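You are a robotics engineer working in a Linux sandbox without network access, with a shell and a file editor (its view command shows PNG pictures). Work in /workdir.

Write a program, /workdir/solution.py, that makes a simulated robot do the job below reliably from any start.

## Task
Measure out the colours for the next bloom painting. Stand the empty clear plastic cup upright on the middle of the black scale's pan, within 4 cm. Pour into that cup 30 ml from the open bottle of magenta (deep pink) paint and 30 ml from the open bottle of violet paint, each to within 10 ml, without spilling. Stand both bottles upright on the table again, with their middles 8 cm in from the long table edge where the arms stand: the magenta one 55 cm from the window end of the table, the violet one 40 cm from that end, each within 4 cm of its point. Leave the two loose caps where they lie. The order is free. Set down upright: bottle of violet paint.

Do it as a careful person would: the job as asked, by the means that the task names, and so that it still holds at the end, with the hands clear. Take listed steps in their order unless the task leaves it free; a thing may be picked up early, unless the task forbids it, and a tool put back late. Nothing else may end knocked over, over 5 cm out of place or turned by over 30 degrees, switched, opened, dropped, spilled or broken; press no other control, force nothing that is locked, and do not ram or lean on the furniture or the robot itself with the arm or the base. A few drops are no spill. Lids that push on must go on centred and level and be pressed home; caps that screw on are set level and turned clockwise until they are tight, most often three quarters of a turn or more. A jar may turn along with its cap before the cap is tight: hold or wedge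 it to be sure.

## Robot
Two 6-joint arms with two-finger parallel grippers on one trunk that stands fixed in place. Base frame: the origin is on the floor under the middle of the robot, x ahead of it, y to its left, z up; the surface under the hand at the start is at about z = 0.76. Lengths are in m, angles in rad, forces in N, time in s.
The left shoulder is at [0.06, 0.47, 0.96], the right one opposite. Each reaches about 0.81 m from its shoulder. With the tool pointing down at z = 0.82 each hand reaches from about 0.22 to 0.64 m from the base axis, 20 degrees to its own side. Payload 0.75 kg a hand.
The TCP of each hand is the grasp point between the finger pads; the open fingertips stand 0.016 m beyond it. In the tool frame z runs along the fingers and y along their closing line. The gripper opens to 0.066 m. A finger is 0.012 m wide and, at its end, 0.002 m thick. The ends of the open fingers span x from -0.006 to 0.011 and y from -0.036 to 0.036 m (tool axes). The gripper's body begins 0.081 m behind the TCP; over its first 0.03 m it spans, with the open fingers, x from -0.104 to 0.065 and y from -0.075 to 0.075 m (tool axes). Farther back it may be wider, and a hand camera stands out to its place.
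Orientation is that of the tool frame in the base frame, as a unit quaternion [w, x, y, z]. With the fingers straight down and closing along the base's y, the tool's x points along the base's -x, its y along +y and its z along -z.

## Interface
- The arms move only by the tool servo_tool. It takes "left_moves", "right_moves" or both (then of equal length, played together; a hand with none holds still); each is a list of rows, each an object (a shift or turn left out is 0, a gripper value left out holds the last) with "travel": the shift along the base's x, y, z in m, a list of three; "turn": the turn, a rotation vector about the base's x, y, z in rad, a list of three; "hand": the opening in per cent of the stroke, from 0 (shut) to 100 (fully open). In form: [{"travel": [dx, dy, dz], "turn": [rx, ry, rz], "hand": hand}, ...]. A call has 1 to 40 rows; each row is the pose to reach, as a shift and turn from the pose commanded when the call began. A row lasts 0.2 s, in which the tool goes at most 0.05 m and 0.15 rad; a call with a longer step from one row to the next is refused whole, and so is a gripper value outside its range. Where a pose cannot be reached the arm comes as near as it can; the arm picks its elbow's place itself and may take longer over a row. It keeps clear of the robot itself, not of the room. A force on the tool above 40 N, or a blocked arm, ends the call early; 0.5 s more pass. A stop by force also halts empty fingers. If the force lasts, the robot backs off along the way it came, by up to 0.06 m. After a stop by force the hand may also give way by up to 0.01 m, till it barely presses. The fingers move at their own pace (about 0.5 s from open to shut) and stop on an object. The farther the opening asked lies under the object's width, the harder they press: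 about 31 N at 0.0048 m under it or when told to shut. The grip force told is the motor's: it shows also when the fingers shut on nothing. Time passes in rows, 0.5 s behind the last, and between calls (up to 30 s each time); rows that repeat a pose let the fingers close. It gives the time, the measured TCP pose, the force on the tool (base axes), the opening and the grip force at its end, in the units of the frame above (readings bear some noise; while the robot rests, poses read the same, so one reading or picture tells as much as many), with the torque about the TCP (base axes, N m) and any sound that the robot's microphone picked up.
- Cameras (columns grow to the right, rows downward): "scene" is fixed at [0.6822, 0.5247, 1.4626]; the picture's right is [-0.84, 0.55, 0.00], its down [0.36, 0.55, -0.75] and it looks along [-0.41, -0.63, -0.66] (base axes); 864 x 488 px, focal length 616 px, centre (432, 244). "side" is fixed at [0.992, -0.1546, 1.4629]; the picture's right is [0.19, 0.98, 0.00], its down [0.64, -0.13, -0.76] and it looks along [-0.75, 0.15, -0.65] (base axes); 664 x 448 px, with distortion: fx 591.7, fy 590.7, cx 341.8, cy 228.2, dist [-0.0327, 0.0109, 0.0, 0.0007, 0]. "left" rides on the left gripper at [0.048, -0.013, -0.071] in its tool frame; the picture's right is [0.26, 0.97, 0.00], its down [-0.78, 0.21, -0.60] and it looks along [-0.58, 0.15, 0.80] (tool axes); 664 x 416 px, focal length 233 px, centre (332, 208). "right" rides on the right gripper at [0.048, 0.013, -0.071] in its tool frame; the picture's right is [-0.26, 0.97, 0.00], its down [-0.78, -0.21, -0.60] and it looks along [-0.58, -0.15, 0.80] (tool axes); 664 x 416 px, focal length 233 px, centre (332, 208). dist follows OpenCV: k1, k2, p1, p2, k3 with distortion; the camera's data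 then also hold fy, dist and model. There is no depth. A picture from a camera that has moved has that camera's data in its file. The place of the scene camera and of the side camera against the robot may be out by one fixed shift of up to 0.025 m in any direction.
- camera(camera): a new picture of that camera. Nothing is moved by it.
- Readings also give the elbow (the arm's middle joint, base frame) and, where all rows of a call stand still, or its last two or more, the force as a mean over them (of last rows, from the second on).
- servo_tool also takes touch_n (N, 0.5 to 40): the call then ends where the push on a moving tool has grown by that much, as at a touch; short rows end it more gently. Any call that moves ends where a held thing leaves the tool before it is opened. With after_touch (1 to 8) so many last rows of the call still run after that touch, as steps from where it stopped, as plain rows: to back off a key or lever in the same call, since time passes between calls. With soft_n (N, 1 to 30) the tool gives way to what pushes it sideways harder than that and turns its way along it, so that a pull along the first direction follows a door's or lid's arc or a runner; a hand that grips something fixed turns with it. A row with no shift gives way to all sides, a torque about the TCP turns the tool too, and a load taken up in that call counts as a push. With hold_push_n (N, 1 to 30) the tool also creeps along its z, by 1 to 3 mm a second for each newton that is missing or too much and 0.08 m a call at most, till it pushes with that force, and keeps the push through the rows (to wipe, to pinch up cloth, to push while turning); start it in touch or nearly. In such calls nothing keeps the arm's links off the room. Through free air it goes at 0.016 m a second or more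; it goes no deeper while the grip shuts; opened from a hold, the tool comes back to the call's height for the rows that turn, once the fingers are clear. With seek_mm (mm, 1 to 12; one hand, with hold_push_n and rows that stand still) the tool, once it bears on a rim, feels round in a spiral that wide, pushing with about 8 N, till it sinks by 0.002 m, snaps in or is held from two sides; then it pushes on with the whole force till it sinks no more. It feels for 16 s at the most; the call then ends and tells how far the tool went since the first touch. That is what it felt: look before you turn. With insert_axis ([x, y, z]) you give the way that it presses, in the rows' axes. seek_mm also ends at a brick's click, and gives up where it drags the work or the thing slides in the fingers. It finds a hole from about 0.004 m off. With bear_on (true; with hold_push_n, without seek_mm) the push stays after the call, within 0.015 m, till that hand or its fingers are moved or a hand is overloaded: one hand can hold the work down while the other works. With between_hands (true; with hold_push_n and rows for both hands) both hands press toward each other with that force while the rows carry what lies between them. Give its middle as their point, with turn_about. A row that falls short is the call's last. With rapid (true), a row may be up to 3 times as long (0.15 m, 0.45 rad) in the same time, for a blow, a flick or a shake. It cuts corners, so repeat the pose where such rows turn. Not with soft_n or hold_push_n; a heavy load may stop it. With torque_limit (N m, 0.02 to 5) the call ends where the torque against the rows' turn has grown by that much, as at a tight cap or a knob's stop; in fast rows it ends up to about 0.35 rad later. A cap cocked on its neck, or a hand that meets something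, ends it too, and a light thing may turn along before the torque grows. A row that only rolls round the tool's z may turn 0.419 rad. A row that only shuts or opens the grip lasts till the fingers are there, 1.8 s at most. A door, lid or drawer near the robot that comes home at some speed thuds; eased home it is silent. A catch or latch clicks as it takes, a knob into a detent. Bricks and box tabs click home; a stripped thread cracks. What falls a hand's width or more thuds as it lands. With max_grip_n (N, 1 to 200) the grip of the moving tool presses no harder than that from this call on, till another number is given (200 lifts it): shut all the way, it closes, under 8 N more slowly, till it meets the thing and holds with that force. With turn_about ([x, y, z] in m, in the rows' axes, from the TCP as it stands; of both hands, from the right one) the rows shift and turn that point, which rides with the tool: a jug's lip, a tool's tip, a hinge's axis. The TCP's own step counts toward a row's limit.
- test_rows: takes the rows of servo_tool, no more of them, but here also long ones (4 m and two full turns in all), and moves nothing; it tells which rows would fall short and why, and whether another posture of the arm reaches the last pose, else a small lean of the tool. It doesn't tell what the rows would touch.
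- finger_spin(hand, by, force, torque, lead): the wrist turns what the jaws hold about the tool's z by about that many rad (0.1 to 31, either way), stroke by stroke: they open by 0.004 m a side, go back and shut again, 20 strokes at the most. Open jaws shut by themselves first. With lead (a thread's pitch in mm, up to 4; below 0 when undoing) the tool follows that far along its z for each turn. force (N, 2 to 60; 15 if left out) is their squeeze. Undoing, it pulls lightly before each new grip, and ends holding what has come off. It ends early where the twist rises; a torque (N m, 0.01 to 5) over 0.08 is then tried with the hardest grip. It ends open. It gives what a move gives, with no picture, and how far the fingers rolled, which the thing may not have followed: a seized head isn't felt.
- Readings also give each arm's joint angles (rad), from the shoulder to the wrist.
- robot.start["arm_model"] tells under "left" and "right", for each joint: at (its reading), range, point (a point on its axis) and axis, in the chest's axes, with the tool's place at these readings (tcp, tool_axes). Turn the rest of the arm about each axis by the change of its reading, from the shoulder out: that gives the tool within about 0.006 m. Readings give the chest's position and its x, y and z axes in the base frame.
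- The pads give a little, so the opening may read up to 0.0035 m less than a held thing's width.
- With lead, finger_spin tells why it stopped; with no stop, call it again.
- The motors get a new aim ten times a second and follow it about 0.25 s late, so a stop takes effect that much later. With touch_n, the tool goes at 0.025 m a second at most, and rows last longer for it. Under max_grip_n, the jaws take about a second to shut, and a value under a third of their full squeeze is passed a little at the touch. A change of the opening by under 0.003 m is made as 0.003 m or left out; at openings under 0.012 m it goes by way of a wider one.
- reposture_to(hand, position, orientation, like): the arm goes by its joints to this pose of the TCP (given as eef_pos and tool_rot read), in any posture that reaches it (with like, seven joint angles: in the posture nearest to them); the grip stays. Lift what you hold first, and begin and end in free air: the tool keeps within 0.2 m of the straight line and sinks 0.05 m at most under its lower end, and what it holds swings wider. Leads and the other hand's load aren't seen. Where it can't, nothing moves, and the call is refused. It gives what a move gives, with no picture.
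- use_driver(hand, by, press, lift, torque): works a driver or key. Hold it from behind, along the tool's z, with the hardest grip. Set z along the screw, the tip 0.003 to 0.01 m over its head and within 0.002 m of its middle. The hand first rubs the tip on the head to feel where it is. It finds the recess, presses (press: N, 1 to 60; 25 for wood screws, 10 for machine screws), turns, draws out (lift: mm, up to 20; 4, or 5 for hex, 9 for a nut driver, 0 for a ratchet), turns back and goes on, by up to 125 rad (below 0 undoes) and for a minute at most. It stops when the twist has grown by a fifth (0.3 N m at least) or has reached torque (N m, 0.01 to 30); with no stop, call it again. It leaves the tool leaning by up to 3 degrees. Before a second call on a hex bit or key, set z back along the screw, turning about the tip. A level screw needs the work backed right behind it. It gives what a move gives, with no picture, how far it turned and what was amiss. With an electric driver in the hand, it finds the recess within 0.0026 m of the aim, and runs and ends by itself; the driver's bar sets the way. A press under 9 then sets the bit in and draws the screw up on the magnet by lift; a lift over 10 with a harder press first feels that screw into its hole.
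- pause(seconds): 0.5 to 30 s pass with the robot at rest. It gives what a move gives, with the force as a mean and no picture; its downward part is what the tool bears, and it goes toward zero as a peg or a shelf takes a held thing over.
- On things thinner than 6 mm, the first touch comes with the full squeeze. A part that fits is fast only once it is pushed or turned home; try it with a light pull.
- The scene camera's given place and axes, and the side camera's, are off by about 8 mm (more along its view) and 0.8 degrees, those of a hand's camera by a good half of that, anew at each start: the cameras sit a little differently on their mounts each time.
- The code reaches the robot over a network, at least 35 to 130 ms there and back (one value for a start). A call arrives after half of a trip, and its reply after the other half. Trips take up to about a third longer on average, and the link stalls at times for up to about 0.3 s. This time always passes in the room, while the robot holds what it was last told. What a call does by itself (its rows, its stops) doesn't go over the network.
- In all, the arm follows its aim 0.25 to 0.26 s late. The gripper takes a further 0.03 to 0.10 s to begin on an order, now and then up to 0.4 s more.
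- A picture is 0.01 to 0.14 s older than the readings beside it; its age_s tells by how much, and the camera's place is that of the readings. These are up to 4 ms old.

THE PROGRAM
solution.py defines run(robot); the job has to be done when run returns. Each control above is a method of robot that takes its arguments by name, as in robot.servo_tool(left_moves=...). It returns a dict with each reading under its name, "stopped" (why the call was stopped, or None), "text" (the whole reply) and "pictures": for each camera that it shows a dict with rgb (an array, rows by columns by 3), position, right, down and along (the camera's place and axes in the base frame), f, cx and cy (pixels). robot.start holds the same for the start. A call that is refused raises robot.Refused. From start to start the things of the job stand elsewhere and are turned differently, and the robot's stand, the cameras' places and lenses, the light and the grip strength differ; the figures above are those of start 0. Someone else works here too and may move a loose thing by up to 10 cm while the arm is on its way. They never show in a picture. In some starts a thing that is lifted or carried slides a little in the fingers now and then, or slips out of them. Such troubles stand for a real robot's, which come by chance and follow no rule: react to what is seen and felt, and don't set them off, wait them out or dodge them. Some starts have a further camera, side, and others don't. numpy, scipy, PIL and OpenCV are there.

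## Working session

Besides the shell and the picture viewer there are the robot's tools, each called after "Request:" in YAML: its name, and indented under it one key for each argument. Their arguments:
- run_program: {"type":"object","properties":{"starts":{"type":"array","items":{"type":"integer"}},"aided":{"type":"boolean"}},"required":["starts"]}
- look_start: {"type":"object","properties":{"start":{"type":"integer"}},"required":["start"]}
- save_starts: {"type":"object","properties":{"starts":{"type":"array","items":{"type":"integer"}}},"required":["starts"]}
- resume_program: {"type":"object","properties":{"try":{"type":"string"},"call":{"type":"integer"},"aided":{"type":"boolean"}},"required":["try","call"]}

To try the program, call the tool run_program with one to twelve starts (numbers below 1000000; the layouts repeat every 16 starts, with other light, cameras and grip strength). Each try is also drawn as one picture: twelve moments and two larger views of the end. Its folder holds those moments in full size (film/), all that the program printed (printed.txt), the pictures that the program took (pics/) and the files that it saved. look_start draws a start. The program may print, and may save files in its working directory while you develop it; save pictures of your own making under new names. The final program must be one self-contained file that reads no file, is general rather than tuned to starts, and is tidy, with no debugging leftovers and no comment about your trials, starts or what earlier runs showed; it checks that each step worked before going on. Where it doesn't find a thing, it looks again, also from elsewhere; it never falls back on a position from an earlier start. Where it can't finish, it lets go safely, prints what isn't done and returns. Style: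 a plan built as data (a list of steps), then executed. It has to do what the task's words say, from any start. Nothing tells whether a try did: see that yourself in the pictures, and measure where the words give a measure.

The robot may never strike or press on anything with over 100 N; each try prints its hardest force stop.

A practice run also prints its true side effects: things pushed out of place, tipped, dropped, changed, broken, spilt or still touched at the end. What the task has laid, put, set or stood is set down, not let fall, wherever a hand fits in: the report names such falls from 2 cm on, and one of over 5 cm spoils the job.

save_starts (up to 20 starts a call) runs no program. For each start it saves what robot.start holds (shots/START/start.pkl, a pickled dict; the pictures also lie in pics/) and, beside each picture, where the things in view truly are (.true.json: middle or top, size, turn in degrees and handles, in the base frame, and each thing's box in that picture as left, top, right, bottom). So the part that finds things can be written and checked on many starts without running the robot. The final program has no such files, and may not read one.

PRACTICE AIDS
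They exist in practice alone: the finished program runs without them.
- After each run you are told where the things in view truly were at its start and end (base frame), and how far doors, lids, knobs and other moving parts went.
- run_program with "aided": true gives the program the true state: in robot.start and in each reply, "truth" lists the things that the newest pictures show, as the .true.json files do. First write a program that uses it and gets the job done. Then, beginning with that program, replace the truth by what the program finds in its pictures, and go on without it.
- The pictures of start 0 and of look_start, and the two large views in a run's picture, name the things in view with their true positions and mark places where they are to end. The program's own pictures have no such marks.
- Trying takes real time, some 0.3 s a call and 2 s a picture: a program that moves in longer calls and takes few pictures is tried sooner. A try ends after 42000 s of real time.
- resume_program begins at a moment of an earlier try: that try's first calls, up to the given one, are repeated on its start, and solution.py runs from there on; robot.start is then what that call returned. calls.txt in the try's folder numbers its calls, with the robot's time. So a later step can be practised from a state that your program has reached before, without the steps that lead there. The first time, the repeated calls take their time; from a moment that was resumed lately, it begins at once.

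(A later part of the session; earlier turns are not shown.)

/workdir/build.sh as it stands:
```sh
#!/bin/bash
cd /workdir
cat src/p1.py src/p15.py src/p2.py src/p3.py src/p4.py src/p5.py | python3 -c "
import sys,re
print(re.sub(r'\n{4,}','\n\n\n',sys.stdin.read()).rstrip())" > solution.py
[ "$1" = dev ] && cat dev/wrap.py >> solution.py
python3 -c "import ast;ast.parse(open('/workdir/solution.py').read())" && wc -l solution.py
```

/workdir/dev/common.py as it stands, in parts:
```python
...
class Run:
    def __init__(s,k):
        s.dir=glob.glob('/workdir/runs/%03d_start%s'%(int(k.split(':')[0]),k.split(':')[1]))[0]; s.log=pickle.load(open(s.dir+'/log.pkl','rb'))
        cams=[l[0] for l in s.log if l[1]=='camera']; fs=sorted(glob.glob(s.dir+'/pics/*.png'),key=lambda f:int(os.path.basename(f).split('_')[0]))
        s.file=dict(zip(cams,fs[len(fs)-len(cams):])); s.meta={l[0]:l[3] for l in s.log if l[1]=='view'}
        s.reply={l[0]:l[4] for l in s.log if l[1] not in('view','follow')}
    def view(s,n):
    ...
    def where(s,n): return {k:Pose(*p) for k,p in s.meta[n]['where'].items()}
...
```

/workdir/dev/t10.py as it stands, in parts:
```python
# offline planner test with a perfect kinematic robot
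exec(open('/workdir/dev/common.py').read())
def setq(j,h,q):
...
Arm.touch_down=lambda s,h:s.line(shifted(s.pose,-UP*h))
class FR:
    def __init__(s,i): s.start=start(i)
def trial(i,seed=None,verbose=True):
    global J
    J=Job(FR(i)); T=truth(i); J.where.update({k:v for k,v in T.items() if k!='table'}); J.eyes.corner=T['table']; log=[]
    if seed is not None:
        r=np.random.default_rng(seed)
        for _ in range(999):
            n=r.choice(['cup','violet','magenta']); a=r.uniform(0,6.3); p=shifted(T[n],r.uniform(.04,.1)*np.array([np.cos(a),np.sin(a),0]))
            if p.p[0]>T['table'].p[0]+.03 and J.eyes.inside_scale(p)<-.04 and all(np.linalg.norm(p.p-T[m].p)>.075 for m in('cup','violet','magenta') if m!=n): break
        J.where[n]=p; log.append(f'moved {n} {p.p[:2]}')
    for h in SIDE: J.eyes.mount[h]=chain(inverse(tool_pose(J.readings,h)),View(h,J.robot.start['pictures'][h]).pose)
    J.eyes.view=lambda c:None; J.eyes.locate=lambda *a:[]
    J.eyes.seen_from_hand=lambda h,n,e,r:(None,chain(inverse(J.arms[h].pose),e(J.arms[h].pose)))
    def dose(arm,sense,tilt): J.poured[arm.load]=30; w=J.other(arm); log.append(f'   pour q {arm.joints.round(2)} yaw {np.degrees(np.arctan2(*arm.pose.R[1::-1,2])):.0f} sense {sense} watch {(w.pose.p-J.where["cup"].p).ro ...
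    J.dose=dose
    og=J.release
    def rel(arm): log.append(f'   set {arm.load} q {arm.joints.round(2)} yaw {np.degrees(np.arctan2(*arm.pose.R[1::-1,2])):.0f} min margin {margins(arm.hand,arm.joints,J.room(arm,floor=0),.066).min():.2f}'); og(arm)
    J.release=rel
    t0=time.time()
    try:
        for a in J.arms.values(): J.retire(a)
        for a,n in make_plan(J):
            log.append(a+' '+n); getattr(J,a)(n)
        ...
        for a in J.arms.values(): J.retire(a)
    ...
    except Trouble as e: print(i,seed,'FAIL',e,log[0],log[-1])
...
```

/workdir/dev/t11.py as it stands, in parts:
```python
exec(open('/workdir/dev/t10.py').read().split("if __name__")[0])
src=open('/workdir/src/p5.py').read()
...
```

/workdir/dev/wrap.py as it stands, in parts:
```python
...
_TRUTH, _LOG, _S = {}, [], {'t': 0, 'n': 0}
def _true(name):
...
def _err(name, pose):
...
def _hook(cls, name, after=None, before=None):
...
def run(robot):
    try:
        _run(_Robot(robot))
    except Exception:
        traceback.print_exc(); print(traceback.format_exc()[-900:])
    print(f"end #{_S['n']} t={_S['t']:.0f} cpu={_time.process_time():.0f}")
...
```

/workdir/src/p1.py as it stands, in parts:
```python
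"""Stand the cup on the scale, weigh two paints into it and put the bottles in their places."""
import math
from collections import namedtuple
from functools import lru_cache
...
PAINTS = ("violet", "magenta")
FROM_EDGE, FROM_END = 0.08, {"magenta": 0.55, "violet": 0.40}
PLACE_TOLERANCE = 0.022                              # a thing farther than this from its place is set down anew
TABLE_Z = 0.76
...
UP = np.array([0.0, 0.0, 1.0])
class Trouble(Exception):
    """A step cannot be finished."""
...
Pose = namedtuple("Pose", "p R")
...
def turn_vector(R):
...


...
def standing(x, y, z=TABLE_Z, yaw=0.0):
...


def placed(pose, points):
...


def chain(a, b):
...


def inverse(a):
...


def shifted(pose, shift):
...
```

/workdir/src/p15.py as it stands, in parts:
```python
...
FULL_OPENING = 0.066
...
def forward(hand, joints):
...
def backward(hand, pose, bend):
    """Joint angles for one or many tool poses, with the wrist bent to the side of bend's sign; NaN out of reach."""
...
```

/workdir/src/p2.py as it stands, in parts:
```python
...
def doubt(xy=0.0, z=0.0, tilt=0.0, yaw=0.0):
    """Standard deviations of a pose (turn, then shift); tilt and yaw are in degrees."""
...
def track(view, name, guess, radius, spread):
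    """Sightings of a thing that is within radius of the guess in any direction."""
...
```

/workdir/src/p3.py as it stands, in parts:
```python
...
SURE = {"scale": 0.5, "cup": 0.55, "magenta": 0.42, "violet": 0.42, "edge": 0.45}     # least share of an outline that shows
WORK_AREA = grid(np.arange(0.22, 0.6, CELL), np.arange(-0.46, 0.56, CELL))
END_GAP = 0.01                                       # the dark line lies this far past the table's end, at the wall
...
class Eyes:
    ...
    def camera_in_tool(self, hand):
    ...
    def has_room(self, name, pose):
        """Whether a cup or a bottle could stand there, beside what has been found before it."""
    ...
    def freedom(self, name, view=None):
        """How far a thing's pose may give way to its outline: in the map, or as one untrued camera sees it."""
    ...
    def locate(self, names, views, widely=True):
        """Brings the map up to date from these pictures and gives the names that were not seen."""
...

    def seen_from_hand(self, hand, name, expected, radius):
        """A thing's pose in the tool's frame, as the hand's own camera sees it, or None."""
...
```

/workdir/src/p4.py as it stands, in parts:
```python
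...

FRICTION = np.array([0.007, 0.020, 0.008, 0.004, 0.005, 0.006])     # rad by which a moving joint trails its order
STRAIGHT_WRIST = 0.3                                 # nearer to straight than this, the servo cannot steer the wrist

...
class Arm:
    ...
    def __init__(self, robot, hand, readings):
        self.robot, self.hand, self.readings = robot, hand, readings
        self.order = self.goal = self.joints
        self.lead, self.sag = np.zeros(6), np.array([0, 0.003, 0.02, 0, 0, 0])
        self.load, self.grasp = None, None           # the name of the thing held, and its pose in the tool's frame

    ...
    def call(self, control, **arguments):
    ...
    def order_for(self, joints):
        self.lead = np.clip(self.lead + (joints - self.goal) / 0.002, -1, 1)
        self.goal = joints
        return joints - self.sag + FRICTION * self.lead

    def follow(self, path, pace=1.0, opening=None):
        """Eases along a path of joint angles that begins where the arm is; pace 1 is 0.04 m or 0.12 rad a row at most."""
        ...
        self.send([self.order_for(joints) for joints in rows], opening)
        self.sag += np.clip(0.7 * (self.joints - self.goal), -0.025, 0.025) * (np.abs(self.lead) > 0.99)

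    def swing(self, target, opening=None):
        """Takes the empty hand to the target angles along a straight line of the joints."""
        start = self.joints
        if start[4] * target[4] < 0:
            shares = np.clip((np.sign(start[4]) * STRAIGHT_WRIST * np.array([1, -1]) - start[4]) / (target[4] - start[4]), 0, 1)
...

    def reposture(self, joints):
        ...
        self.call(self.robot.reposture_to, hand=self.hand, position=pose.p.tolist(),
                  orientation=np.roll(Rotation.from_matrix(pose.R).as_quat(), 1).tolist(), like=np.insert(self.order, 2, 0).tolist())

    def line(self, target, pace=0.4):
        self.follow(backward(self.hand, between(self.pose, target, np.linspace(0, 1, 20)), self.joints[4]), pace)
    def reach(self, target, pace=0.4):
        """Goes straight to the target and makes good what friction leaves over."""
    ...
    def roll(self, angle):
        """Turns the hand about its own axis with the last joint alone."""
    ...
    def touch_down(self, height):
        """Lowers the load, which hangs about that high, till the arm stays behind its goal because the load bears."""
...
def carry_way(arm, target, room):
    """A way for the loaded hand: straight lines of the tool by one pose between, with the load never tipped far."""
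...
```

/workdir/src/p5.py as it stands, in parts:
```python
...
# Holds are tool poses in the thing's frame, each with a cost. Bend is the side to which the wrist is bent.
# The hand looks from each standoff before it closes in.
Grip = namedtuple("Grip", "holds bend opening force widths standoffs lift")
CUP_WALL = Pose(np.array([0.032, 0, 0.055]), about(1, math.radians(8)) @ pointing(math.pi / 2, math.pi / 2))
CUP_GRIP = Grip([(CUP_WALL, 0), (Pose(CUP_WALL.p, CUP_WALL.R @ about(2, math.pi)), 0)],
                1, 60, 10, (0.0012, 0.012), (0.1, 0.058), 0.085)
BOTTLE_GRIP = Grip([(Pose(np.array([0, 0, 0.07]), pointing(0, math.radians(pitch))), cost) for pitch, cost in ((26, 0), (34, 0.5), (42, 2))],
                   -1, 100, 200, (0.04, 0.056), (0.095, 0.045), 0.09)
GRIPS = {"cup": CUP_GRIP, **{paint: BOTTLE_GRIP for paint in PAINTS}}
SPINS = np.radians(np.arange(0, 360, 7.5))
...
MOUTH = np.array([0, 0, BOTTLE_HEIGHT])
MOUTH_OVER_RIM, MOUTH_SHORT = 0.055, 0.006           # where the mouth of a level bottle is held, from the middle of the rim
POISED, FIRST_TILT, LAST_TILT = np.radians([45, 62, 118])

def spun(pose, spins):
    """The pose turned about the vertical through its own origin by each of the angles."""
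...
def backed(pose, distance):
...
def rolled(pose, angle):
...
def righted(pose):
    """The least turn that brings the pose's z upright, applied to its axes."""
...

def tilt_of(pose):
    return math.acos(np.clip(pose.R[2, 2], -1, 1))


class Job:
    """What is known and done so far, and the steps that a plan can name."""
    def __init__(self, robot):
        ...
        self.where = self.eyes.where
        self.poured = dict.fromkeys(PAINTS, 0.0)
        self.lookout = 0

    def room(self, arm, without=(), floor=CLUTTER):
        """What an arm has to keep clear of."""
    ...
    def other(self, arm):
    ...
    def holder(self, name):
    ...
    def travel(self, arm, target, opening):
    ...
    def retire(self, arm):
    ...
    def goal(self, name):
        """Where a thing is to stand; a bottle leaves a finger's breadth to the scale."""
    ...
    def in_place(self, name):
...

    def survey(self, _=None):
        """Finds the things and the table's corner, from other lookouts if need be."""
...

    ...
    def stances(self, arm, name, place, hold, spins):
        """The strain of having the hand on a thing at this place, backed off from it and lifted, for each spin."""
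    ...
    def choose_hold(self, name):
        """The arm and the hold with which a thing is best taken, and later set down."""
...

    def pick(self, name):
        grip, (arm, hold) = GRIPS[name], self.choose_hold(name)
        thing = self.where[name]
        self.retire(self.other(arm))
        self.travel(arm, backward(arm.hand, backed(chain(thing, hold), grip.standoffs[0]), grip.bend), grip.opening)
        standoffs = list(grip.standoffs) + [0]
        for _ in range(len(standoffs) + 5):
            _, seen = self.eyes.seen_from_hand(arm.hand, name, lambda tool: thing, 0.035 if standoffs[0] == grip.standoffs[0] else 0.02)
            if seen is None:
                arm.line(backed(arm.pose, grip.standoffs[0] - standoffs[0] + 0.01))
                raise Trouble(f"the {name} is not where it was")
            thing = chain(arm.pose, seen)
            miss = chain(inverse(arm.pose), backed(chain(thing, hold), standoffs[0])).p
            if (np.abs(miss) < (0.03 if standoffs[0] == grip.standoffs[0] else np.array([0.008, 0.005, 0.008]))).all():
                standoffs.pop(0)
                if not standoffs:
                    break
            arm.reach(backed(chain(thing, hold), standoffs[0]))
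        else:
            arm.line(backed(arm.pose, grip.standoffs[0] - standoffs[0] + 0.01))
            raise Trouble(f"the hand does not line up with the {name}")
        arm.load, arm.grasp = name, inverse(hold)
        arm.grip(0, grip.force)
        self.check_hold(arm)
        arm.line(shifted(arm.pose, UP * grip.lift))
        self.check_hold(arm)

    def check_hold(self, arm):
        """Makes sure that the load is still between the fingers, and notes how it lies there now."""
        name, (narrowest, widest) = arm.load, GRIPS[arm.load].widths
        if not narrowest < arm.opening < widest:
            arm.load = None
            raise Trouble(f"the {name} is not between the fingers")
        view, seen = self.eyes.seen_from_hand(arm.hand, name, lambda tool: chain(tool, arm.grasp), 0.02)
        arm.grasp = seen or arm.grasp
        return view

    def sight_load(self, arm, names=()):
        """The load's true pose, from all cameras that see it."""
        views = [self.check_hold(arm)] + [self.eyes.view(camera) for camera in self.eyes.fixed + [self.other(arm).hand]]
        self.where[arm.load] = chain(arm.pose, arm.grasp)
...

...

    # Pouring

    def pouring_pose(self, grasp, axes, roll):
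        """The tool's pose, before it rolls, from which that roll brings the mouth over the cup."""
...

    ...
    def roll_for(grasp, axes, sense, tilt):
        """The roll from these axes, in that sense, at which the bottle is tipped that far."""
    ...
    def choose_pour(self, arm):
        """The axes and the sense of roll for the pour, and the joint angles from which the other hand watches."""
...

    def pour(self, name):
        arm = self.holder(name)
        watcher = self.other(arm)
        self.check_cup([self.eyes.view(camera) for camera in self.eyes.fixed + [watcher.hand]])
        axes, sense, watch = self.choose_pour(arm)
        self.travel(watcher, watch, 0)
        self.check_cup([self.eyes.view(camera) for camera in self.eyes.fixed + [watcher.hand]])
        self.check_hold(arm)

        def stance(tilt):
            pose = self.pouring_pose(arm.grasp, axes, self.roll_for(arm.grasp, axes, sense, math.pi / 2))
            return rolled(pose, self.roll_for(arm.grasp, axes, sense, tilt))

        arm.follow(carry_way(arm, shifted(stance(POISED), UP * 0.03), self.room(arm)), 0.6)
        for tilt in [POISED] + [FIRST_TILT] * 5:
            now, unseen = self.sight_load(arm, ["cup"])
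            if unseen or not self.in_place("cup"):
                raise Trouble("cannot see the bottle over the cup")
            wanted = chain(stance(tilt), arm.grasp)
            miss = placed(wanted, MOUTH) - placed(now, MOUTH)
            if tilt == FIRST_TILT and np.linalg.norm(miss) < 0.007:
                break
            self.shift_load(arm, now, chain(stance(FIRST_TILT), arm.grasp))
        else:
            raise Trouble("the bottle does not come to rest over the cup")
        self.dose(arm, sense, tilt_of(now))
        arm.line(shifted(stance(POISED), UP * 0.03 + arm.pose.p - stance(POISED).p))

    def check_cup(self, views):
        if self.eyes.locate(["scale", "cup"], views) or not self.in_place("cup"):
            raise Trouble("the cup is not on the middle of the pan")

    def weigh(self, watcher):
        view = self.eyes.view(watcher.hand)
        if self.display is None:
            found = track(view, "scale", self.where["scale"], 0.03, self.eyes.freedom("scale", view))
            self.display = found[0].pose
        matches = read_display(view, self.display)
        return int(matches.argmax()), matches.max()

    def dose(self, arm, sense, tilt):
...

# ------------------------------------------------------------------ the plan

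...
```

View /workdir/dev/m1.png

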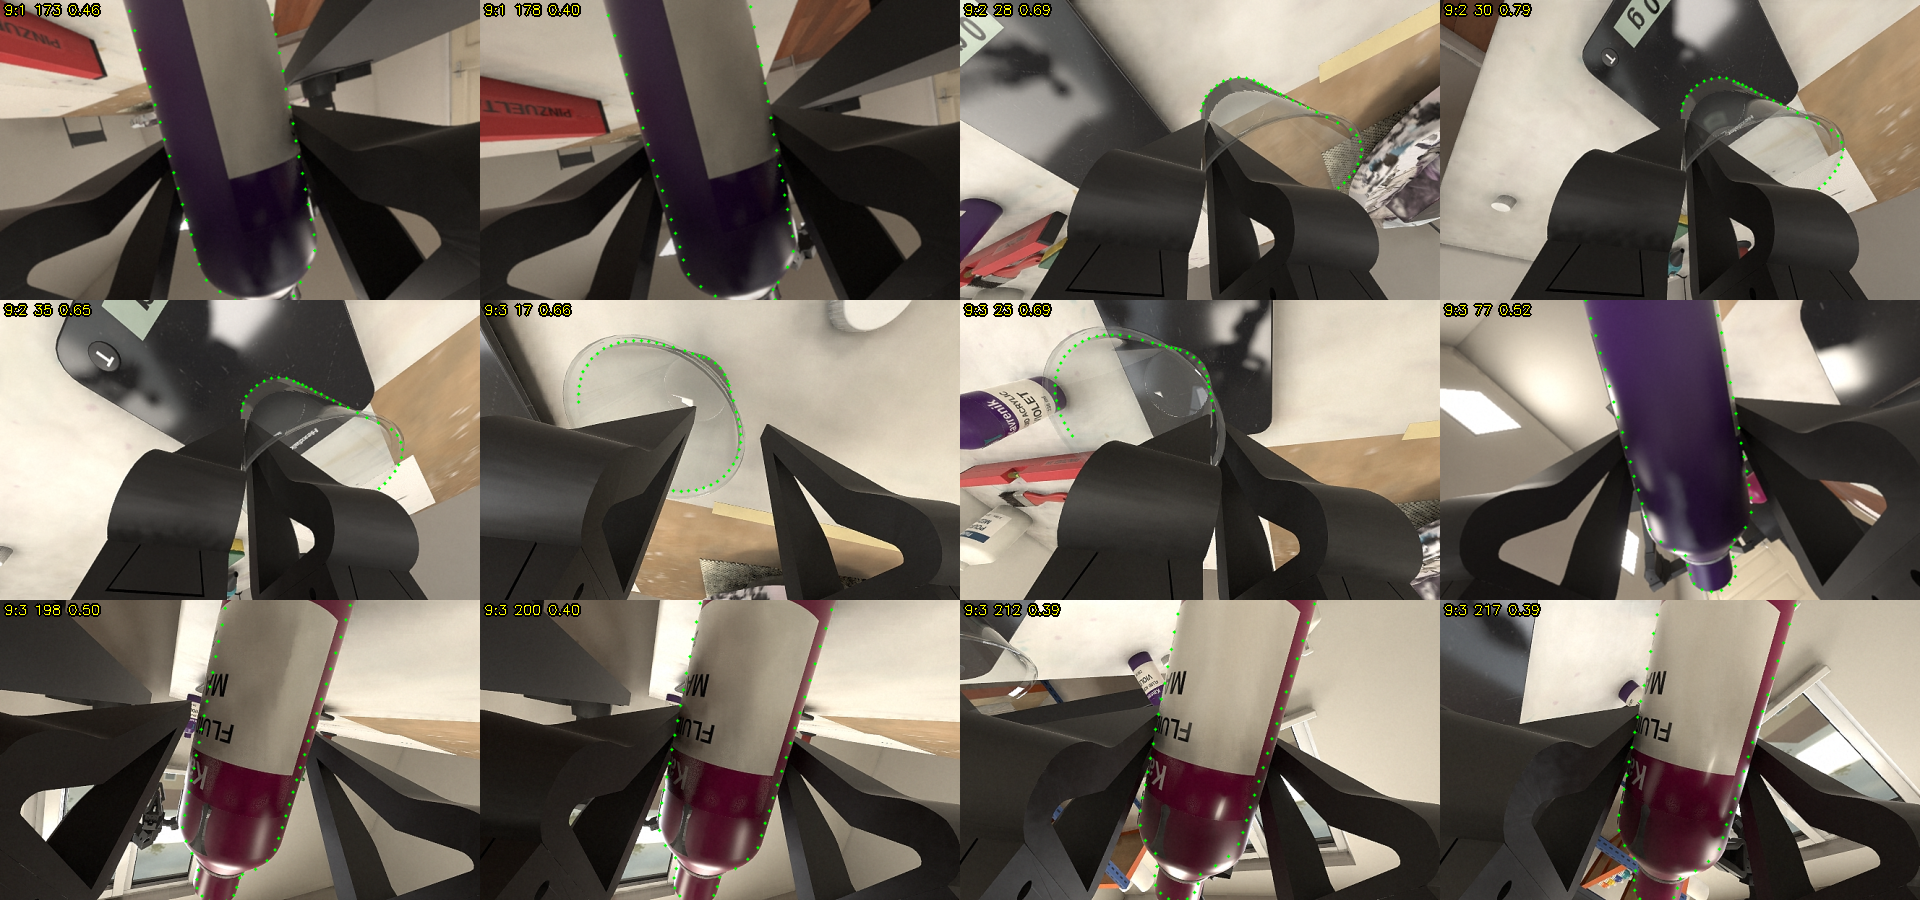

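```bash
cd /workdir; python3 - <<'E'
s=open('src/p4.py').read()
s=s.replace("""FRICTION = np.array([0.007, 0.020, 0.008, 0.004, 0.005, 0.006])     # rad by which a moving joint trails its order
""","""FRICTION = np.array([0.003, 0.019, 0.0074, 0.003, 0.004, 0.003])    # rad by which a moving joint trails its order
SAG = np.array([0, 0.049, 0.010, 0.044, 0.029, 0])                  # rad for each metre of lever that the hand has on a joint
BOTTLE_SAG = np.array([0, 0.005, 0.005, 0.018, 0.017, 0])
""")
s=s.replace("""        self.lead, self.sag = np.zeros(6), np.array([0, 0.003, 0.02, 0, 0, 0])
""","""        self.lead, self.trim = np.zeros(6), np.zeros(6)
        self.in_step = False                         # whether order is what the robot itself holds as commanded
""")
s=s.replace("""            self.order = self.goal = self.joints
            raise Trouble(f"the {self.hand} arm stopped short""","""            self.order = self.goal = self.joints
            self.in_step = False
            raise Trouble(f"the {self.hand} arm stopped short""")
s=s.replace("""        self.goal = joints
        return joints - self.sag + FRICTION * self.lead
""","""        self.goal = joints
        levers = (forward(self.hand, joints + 0.001 * np.eye(6)).p[:, 2] - forward(self.hand, joints).p[2]) / 0.001
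        return joints + levers * (SAG + BOTTLE_SAG * (self.load in PAINTS)) + FRICTION * self.lead + self.trim
""")
s=s.replace("""        self.sag += np.clip(0.7 * (self.joints - self.goal), -0.025, 0.025) * (np.abs(self.lead) > 0.99)
""","""        self.trim = np.clip(self.trim + 0.4 * (self.goal - self.joints) * (np.abs(self.lead) > 0.99), -0.025, 0.025)
""")
s=s.replace("""        start = self.joints
        if start[4] * target[4] < 0:""","""        if not self.in_step:
            self.reposture(self.joints)
        start = self.joints
        if start[4] * target[4] < 0:""")
s=s.replace("""like=np.insert(self.order, 2, 0).tolist())
""","""like=np.insert(self.order, 2, 0).tolist())
        self.in_step = True
""")
open('src/p4.py','w').write(s)

s=open('src/p3.py').read()
i=s.index("    def seen_from_hand")
s=s[:i]+'''    def true_tool(self, view):
        """Where a hand truly is, going by its camera's place once that is trued."""
        return chain(view.pose, inverse(self.camera_in_tool(view.name)))

    def seen_ahead(self, arm, name, expected):
        """The pose in the tool's frame of a thing that the hand is closing in on, or None."""
        view = self.view(arm.hand)
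        found = track(view, name, expected, 0.03, doubt(0.02, 0.02, 5))
        return chain(inverse(view.tool), found[0].pose) if found and found[0].score >= SURE[name] - 0.1 else None


class Gauge:
    """The scale's display, as one camera that stands still sees it."""

    def __init__(self, eyes, cameras):
        self.eyes, trials = eyes, []
        for camera in cameras:
            view = eyes.view(camera)
            for sighting in track(view, "scale", eyes.where["scale"], 0.03, eyes.freedom("scale", view)):
                trials.append((read_display(view, sighting.pose).max(), camera, sighting.pose))
        match, self.camera, self.scale = max(trials, key=lambda trial: trial[0], default=(0, None, None))
        if match < LEGIBLE:
            raise Trouble("cannot read the scale")

    def grams(self):
        for _ in range(3):
            matches = read_display(self.eyes.view(self.camera), self.scale)
            if matches.max() >= LEGIBLE - 0.03:
                return int(matches.argmax())
        raise Trouble("cannot read the scale any more")

    def steady_grams(self):
        readings = [self.grams() for _ in range(3)]
        while np.ptp(readings[-3:]) > 0 and len(readings) < 15:
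            readings.append(self.grams())
        return int(np.median(readings[-3:]))
'''
s=s.replace("WORK_AREA =","LEGIBLE = 0.8                                        # least match of the display with a weight\nWORK_AREA =")
open('src/p3.py','w').write(s)

s=open('src/p1.py').read()
s=s.replace("""FROM_EDGE, FROM_END =""","""DOSE, SHORTFALL = 33, 6                              # grams in 30 ml of paint, and by how many a dose may fall short
FROM_EDGE, FROM_END =""")
open('src/p1.py','w').write(s)

s=open('src/p5.py').read()
s=s.replace('''# The hand looks from each standoff before it closes in.
Grip = namedtuple("Grip", "holds bend opening force widths standoffs lift")''','''# The hand looks from each standoff, and from the last it must be lined up to within slack before it closes in.
Grip = namedtuple("Grip", "holds bend opening force widths standoffs slack lift")''')
s=s.replace("(0.1, 0.058), 0.085)","(0.1, 0.07, 0.045), (0.01, 0.008, 0.014), 0.085)").replace("(0.095, 0.045), 0.09)","(0.095, 0.07, 0.045), (0.008, 0.004, 0.008), 0.09)")
s=s.replace("POISED, FIRST_TILT, LAST_TILT = np.radians([45, 62, 118])","POISED, FIRST_TILT, LAST_TILT = np.radians([45, 66, 118])\nROLL_STEP, ROLL_BACK = math.radians(1.7), 0.39")
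s=s.replace("""        self.poured = dict.fromkeys(PAINTS, 0.0)
        self.lookout = 0
""","""        self.poured, self.weight_before = dict.fromkeys(PAINTS, 0), {}
        self.taken_from, self.lookout = {}, 0
""")
a=s.index("    def pick(self, name):"); b=s.index("    # Pouring")
s=s[:a]+'''    def pick(self, name):
        grip, (arm, hold) = GRIPS[name], self.choose_hold(name)
        self.retire(self.other(arm))
        self.travel(arm, backward(arm.hand, backed(chain(self.where[name], hold), grip.standoffs[0]), grip.bend), grip.opening)
        self.close_in(arm, name, hold)
        arm.load, self.taken_from[name] = name, self.where[name]
        arm.grip(0, grip.force)
        self.check_hold(arm)
        arm.line(shifted(arm.pose, UP * grip.lift))
        self.check_hold(arm)

    def close_in(self, arm, name, hold):
        """Brings the open fingers round a thing, steering by the hand's own camera."""
        grip, thing = GRIPS[name], self.where[name]
        for standoff, nearer in zip(grip.standoffs, grip.standoffs[1:] + (0,)):
            for _ in range(5):
                seen = self.eyes.seen_ahead(arm, name, thing)
                if seen is None:
                    raise Trouble(f"the {name} is not where it was")
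                thing = chain(arm.pose, seen)
                if (np.abs(backed(chain(seen, hold), standoff).p) < (0.025 if nearer else grip.slack)).all():
                    break
                arm.reach(backed(chain(thing, hold), standoff))
            else:
                raise Trouble(f"the hand does not line up with the {name}")
            arm.reach(backed(chain(thing, hold), nearer))
        score, grasp = between_fingers(self.eyes.view(arm.hand), name, inverse(hold), 0.012)
        if score < IN_FINGERS[name]:
            raise Trouble(f"the {name} is not between the fingers")
        aside = (grasp.p - inverse(hold).p) * [0, 1, 0]
        if abs(aside[1]) > grip.slack[1]:
            arm.reach(shifted(arm.pose, arm.pose.R @ aside))
        arm.grasp = shifted(grasp, -aside)

    def check_hold(self, arm):
        """Makes sure that the load is still held, and notes how it lies between the fingers now."""
        if not holds_load(arm):
            raise Trouble(f"the {arm.load} is not held")
        view = self.eyes.view(arm.hand)
        score, grasp = between_fingers(view, arm.load, arm.grasp, 0)
        if score >= IN_FINGERS[arm.load]:
            arm.grasp = grasp
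        return view

    def sight_load(self, arm, names=()):
        """The load's true pose, and which of the names are not to be seen."""
        own, views = self.check_hold(arm), self.onlookers(arm)
        if arm.load == "cup":
            unseen = self.eyes.locate(["scale"], [own] + views)
            self.where["cup"] = chain(self.eyes.true_tool(own), arm.grasp)
        else:
            self.where[arm.load] = chain(arm.pose, arm.grasp)
            unseen = self.eyes.locate(["scale", *names, arm.load], views)
        return self.where[arm.load], unseen

    def onlookers(self, arm):
        return [self.eyes.view(camera) for camera in self.eyes.fixed + [self.other(arm).hand]]

    @staticmethod
    def shift_load(arm, now, wanted):
        """Moves the hand so that its load, now truly at one pose, comes to the other."""
        arm.reach(chain(chain(wanted, inverse(now)), arm.pose))

    def place(self, name):
        self.set_down(self.holder(name), lambda: self.goal(name))

    def set_down(self, arm, spot):
        """Stands the load on the place that spot gives; it is asked anew after every look."""
        name, grip, hold = arm.load, GRIPS[arm.load], inverse(arm.grasp)
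        self.retire(self.other(arm))
        costs = self.stances(arm, name, spot(), hold, SPINS)
        targets = chain(spun(shifted(spot(), UP * grip.lift), SPINS), hold)
        costs += 0.2 * np.nan_to_num(np.abs(backward(arm.hand, targets, grip.bend) - arm.joints)[:, 3:].sum(1))
        if costs.min() >= 25 or not self.eyes.has_room(name, spot()):
            raise Trouble(f"there is no room to set the {name} down")
        arm.follow(carry_way(arm, Pose(targets.p[costs.argmin()], targets.R[costs.argmin()]), self.room(arm)), 0.6)
        now, _ = self.sight_load(arm)
        for _ in range(3):
            self.shift_load(arm, now, Pose(spot().p + UP * 0.028, righted(now)))
            now, _ = self.sight_load(arm)
            if np.linalg.norm((now.p - spot().p)[:2]) < 0.009 and tilt_of(now) < (0.07 if name in PAINTS else 0.15):
                break
        arm.touch_down(now.p[2] - spot().p[2])
        self.where[name] = standing(*now.p[:2], spot().p[2])
        self.release(arm)

    @staticmethod
    def release(arm):
        grip, arm.load = GRIPS[arm.load], None
        arm.grip(grip.opening)
        arm.line(backed(arm.pose, grip.standoffs[0]))

    def recover(self):
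        """Frees the hands after a step has failed: a load is set down, an empty hand draws back."""
        self.lookout += 1
        for arm in self.arms.values():
            name = arm.load
            for spot in (lambda: self.goal(name), lambda: self.taken_from[name]):
                with contextlib.suppress(Trouble):
                    arm.call(self.robot.pause, seconds=1)
                    if holds_load(arm):
                        arm.line(shifted(arm.pose, UP * 0.02))
                        self.set_down(arm, spot)
            if not holds_load(arm) and arm.pose.p[2] < TABLE_Z + 0.19:
                with contextlib.suppress(Trouble):
                    arm.load = None
                    arm.grip(GRIPS[name].opening if name else 100 * arm.opening / FULL_OPENING)
                    arm.line(backed(arm.pose, 0.06))

'''+s[b:]
a=s.index("    def pour(self, name):"); b=s.index("# ------------------------------------------------------------------ the plan")
s=s[:a]+'''    def pour(self, name):
        arm = self.holder(name)
        self.check_cup(arm)
        axes, sense, watch = self.choose_pour(arm)
        self.travel(self.other(arm), watch, 0)
        self.check_cup(arm)
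        self.check_hold(arm)

        def stance(tilt):
            pose = self.pouring_pose(arm.grasp, axes, self.roll_for(arm.grasp, axes, sense, math.pi / 2))
            return rolled(pose, self.roll_for(arm.grasp, axes, sense, tilt))

        arm.follow(carry_way(arm, shifted(stance(POISED), UP * 0.03), self.room(arm)), 0.6)
        poised = arm.pose
        try:
            for tries in range(6):
                now, unseen = self.sight_load(arm, ["cup"])
                if unseen or not self.in_place("cup"):
                    raise Trouble("cannot see the bottle over the cup on the pan")
                wanted = chain(stance(FIRST_TILT), arm.grasp)
                if np.linalg.norm(placed(wanted, MOUTH) - placed(now, MOUTH)) < 0.007 + 0.001 * tries:
                    return self.dose(arm, sense, tilt_of(now))
                self.shift_load(arm, now, wanted)
            raise Trouble("the bottle does not come to rest over the cup")
        finally:
            if holds_load(arm):
                arm.line(poised)

    def check_cup(self, arm):
        if self.eyes.locate(["scale", "cup"], self.onlookers(arm)) or not self.in_place("cup"):
            raise Trouble("the cup is not on the middle of the pan")

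    def dose(self, arm, sense, tilt):
        """Lets paint run till the scale shows the dose, and tops up if it settles short of that."""
        paint, gauge = arm.load, Gauge(self.eyes, self.eyes.fixed + [self.other(arm).hand])
        grams = gauge.steady_grams()
        before = self.weight_before.setdefault(paint, grams)
        for _ in range(3):
            self.poured[paint] = grams - before
            if self.is_dosed(paint) or tilt > LAST_TILT - ROLL_BACK:
                break
            try:
                tilt = self.trickle(arm, sense, tilt, gauge, [grams], before + DOSE) - ROLL_BACK
            finally:
                arm.roll(-sense * ROLL_BACK)
            arm.call(self.robot.pause, seconds=2)
            grams = gauge.steady_grams()
        self.poured[paint] = grams - before
        if not self.is_dosed(paint):
            raise Trouble(f"only {self.poured[paint]} g of {paint} came out")

    @staticmethod
    def trickle(arm, sense, tilt, gauge, weights, target):
        """Tips the bottle a step farther whenever the flow flags, till the paint under way will make up the target."""
        since_step = 0
        while weights[-1] + min(weights[-1] - weights[-5:][0], 5) < target:
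            patience = 8 if weights[-1] > weights[0] else 1
            if since_step >= patience and weights[-1] - weights[-patience] < 2:
                if tilt > LAST_TILT:
                    break
                arm.roll(sense * ROLL_STEP)
                tilt, since_step = tilt + ROLL_STEP, 0
            weights.append(gauge.grams())
            since_step += 1
            if weights[-1] < weights[0] - 2 or not holds_load(arm):
                raise Trouble("the cup or the bottle is gone")
        return tilt

    def is_dosed(self, paint):
        return self.poured[paint] >= DOSE - SHORTFALL


# ------------------------------------------------------------------ the plan

def make_plan(job):
    """The steps that are still to be done."""
    plan = []
    if not job.in_place("cup"):
        plan += [("pick", "cup"), ("place", "cup")]
    for paint in PAINTS:
        if not job.is_dosed(paint):
            plan += [("pick", paint), ("pour", paint), ("place", paint)]
        elif not job.in_place(paint):
            plan += [("pick", paint), ("place", paint)]
    return plan


def run(robot):
    job, plan = Job(robot), [("find", "things")]
    for _ in range(ROUNDS):
        try:
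            job.survey()
            plan = make_plan(job)
            if not plan:
                print("Done:", ", ".join(f"{grams} g of {paint}" for paint, grams in job.poured.items()), "in the cup.")
                return
            while plan:
                action, name = plan[0]
                getattr(job, action)(name)
                plan.pop(0)
        except Trouble as trouble:
            print(f"Trouble: {trouble}.")
            job.recover()
    for arm in job.arms.values():
        with contextlib.suppress(Trouble):
            job.retire(arm)
    print("Not done:", ", ".join(f"{action} the {name}" for action, name in plan) or "the last check")
'''
s=s.replace('''def tilt_of(pose):''','''def holds_load(arm):
    return arm.load is not None and GRIPS[arm.load].widths[0] < arm.opening < GRIPS[arm.load].widths[1]


def tilt_of(pose):''')
s=s.replace("SPINS = ","IN_FINGERS = {\"cup\": 0.4, **{paint: 0.22 for paint in PAINTS}}      # least score of a thing between the fingers\nROUNDS = 8\nSPINS = ",1)
s=s.replace("def survey(self, _=None):","def survey(self):")
open('src/p5.py','w').write(s)
s=open('src/p1.py').read().replace("import math\n","import contextlib\nimport math\n"); open('src/p1.py','w').write(s)

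s=open('dev/wrap.py').read()
s=s.replace("_N = {","""_OUT = open('dev.txt', 'w'); _print = print
def print(*a):
    _print(*a, file=_OUT, flush=True)
    if isinstance(a[0], str) and a[0].startswith(('Trouble', 'Done', 'Not done', 'end', 'Trace', 'flow')): _print(f"#{_S['n']}", *a)
_N = {""",1)
import re
s=re.sub(r"_hook\(Eyes, 'seen_from_hand'.*\n","""_hook(Eyes, 'seen_ahead', lambda r, e, a, n, x: print(f"  #{_S['n']} ahead", a.hand, n, r and ((r.p * 1e3).round().astype(int), _err(n, chain(a.pose, r)))))
_bf = between_fingers
def between_fingers(v, n, g, play):
    sc, p = _bf(v, n, g, play); d = chain(p, inverse(g)); t = _true(n) or {}
    print(f"  #{_S['n']} fingers {n} {sc:.2f}", (d.p * 1e3).round().astype(int), round(math.degrees(turn_vector(d.R)[1])), 'open', v.opening, t.get('foot_top_z'), t.get('tilt'))
    return sc, p
_tr = Job.trickle
def _trickle(arm, sense, tilt, gauge, weights, target):
    t0 = _S['t']; roll = arm.roll
    def r(a): roll(a); marks.append((len(weights), round(math.degrees(tilt + ROLL_STEP * (len(marks) + 1)))))
    marks = []; arm.roll = r
    try: return _tr(arm, sense, tilt, gauge, weights, target)
    finally:
        del arm.roll; k = next((i for i, w in enumerate(weights) if w > weights[0]), len(weights) - 1); m = dict(marks)
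        print('  weights', gauge.camera, ' '.join((f'[{m[i]}]' if i in m else '') + str(w) for i, w in enumerate(weights) if i >= k - 1))
Job.trickle = staticmethod(_trickle)
_rd = read_display
def read_display(v, s):
    m = _rd(v, s); _LOG.append((_S['n'], 'ocr', int(m.argmax()), float(m.max()), float(np.sort(m)[-2]))); return m
_hook(Gauge, 'steady_grams', lambda r, g: print(f"  #{_S['n']} steady", r, _LOG[-1][3:]))
""",s)
s=s.replace("traceback.print_exc(); print(","print(").replace("traceback.format_exc()[-900:]","'Trace ' + traceback.format_exc()[-900:]")
open('dev/wrap.py','w').write(s)
s=open('dev/common.py').read().replace("not in('view','follow')","not in('view','follow','ocr')"); open('dev/common.py','w').write(s)
s=open('dev/t10.py').read()
s=s.replace("    J.eyes.seen_from_hand=lambda h,n,e,r:(None,chain(inverse(J.arms[h].pose),e(J.arms[h].pose)))","    J.eyes.seen_ahead=lambda a,n,e:chain(inverse(a.pose),e)\n    J.eyes.true_tool=lambda v:J.holder('cup').pose")
s=s.replace("class FR:","between_fingers=lambda v,n,g,p:(1,g)\nclass FR:")
open('dev/t10.py','w').write(s)
E
export OMP_NUM_THREADS=1 OPENBLAS_NUM_THREADS=1; python3 dev/t10.py q $(seq 0 15); python3 dev/t10.py v 0; ./build.sh dev
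```

```text
0 1.6 
  pick cup left q [ 0.68  0.74  0.97 -0.14  1.42 -0.08] yaw 45 pitch 82
     set cup q [ 1.03  0.63  1.41 -0.16  1.09 -0.08] yaw 22 min margin 1.31
  pick violet right q [ 0.41  0.07  2.46 -0.99 -0.69  0.56] yaw 60 pitch 26
     pour q [ 0.81  0.85  1.24 -1.34 -0.62 -0.16] yaw 82 sense -1.0 watch [0.02 0.12 0.2 ] [ 0.5 -0.1  2.1  0.8  0.5  1.4]
     set violet q [ 0.24  0.41  2.51 -1.18 -1.02  0.22] yaw 75 min margin 1.14
  pick magenta left q [ 0.24 -0.08  2.68 -1.39 -0.93  0.61] yaw -75 pitch 26
     pour q [ 0.57  0.66  1.63 -1.42 -0.95 -0.35] yaw -90 sense 1.0 watch [-0.03 -0.16  0.23] [0.7 0.3 1.5 0.7 1.3 1.3]
     set magenta q [ 1.27  0.8   1.55  1.21 -0.59 -0.84] yaw -38 min margin 0.90
1476 solution.py
```

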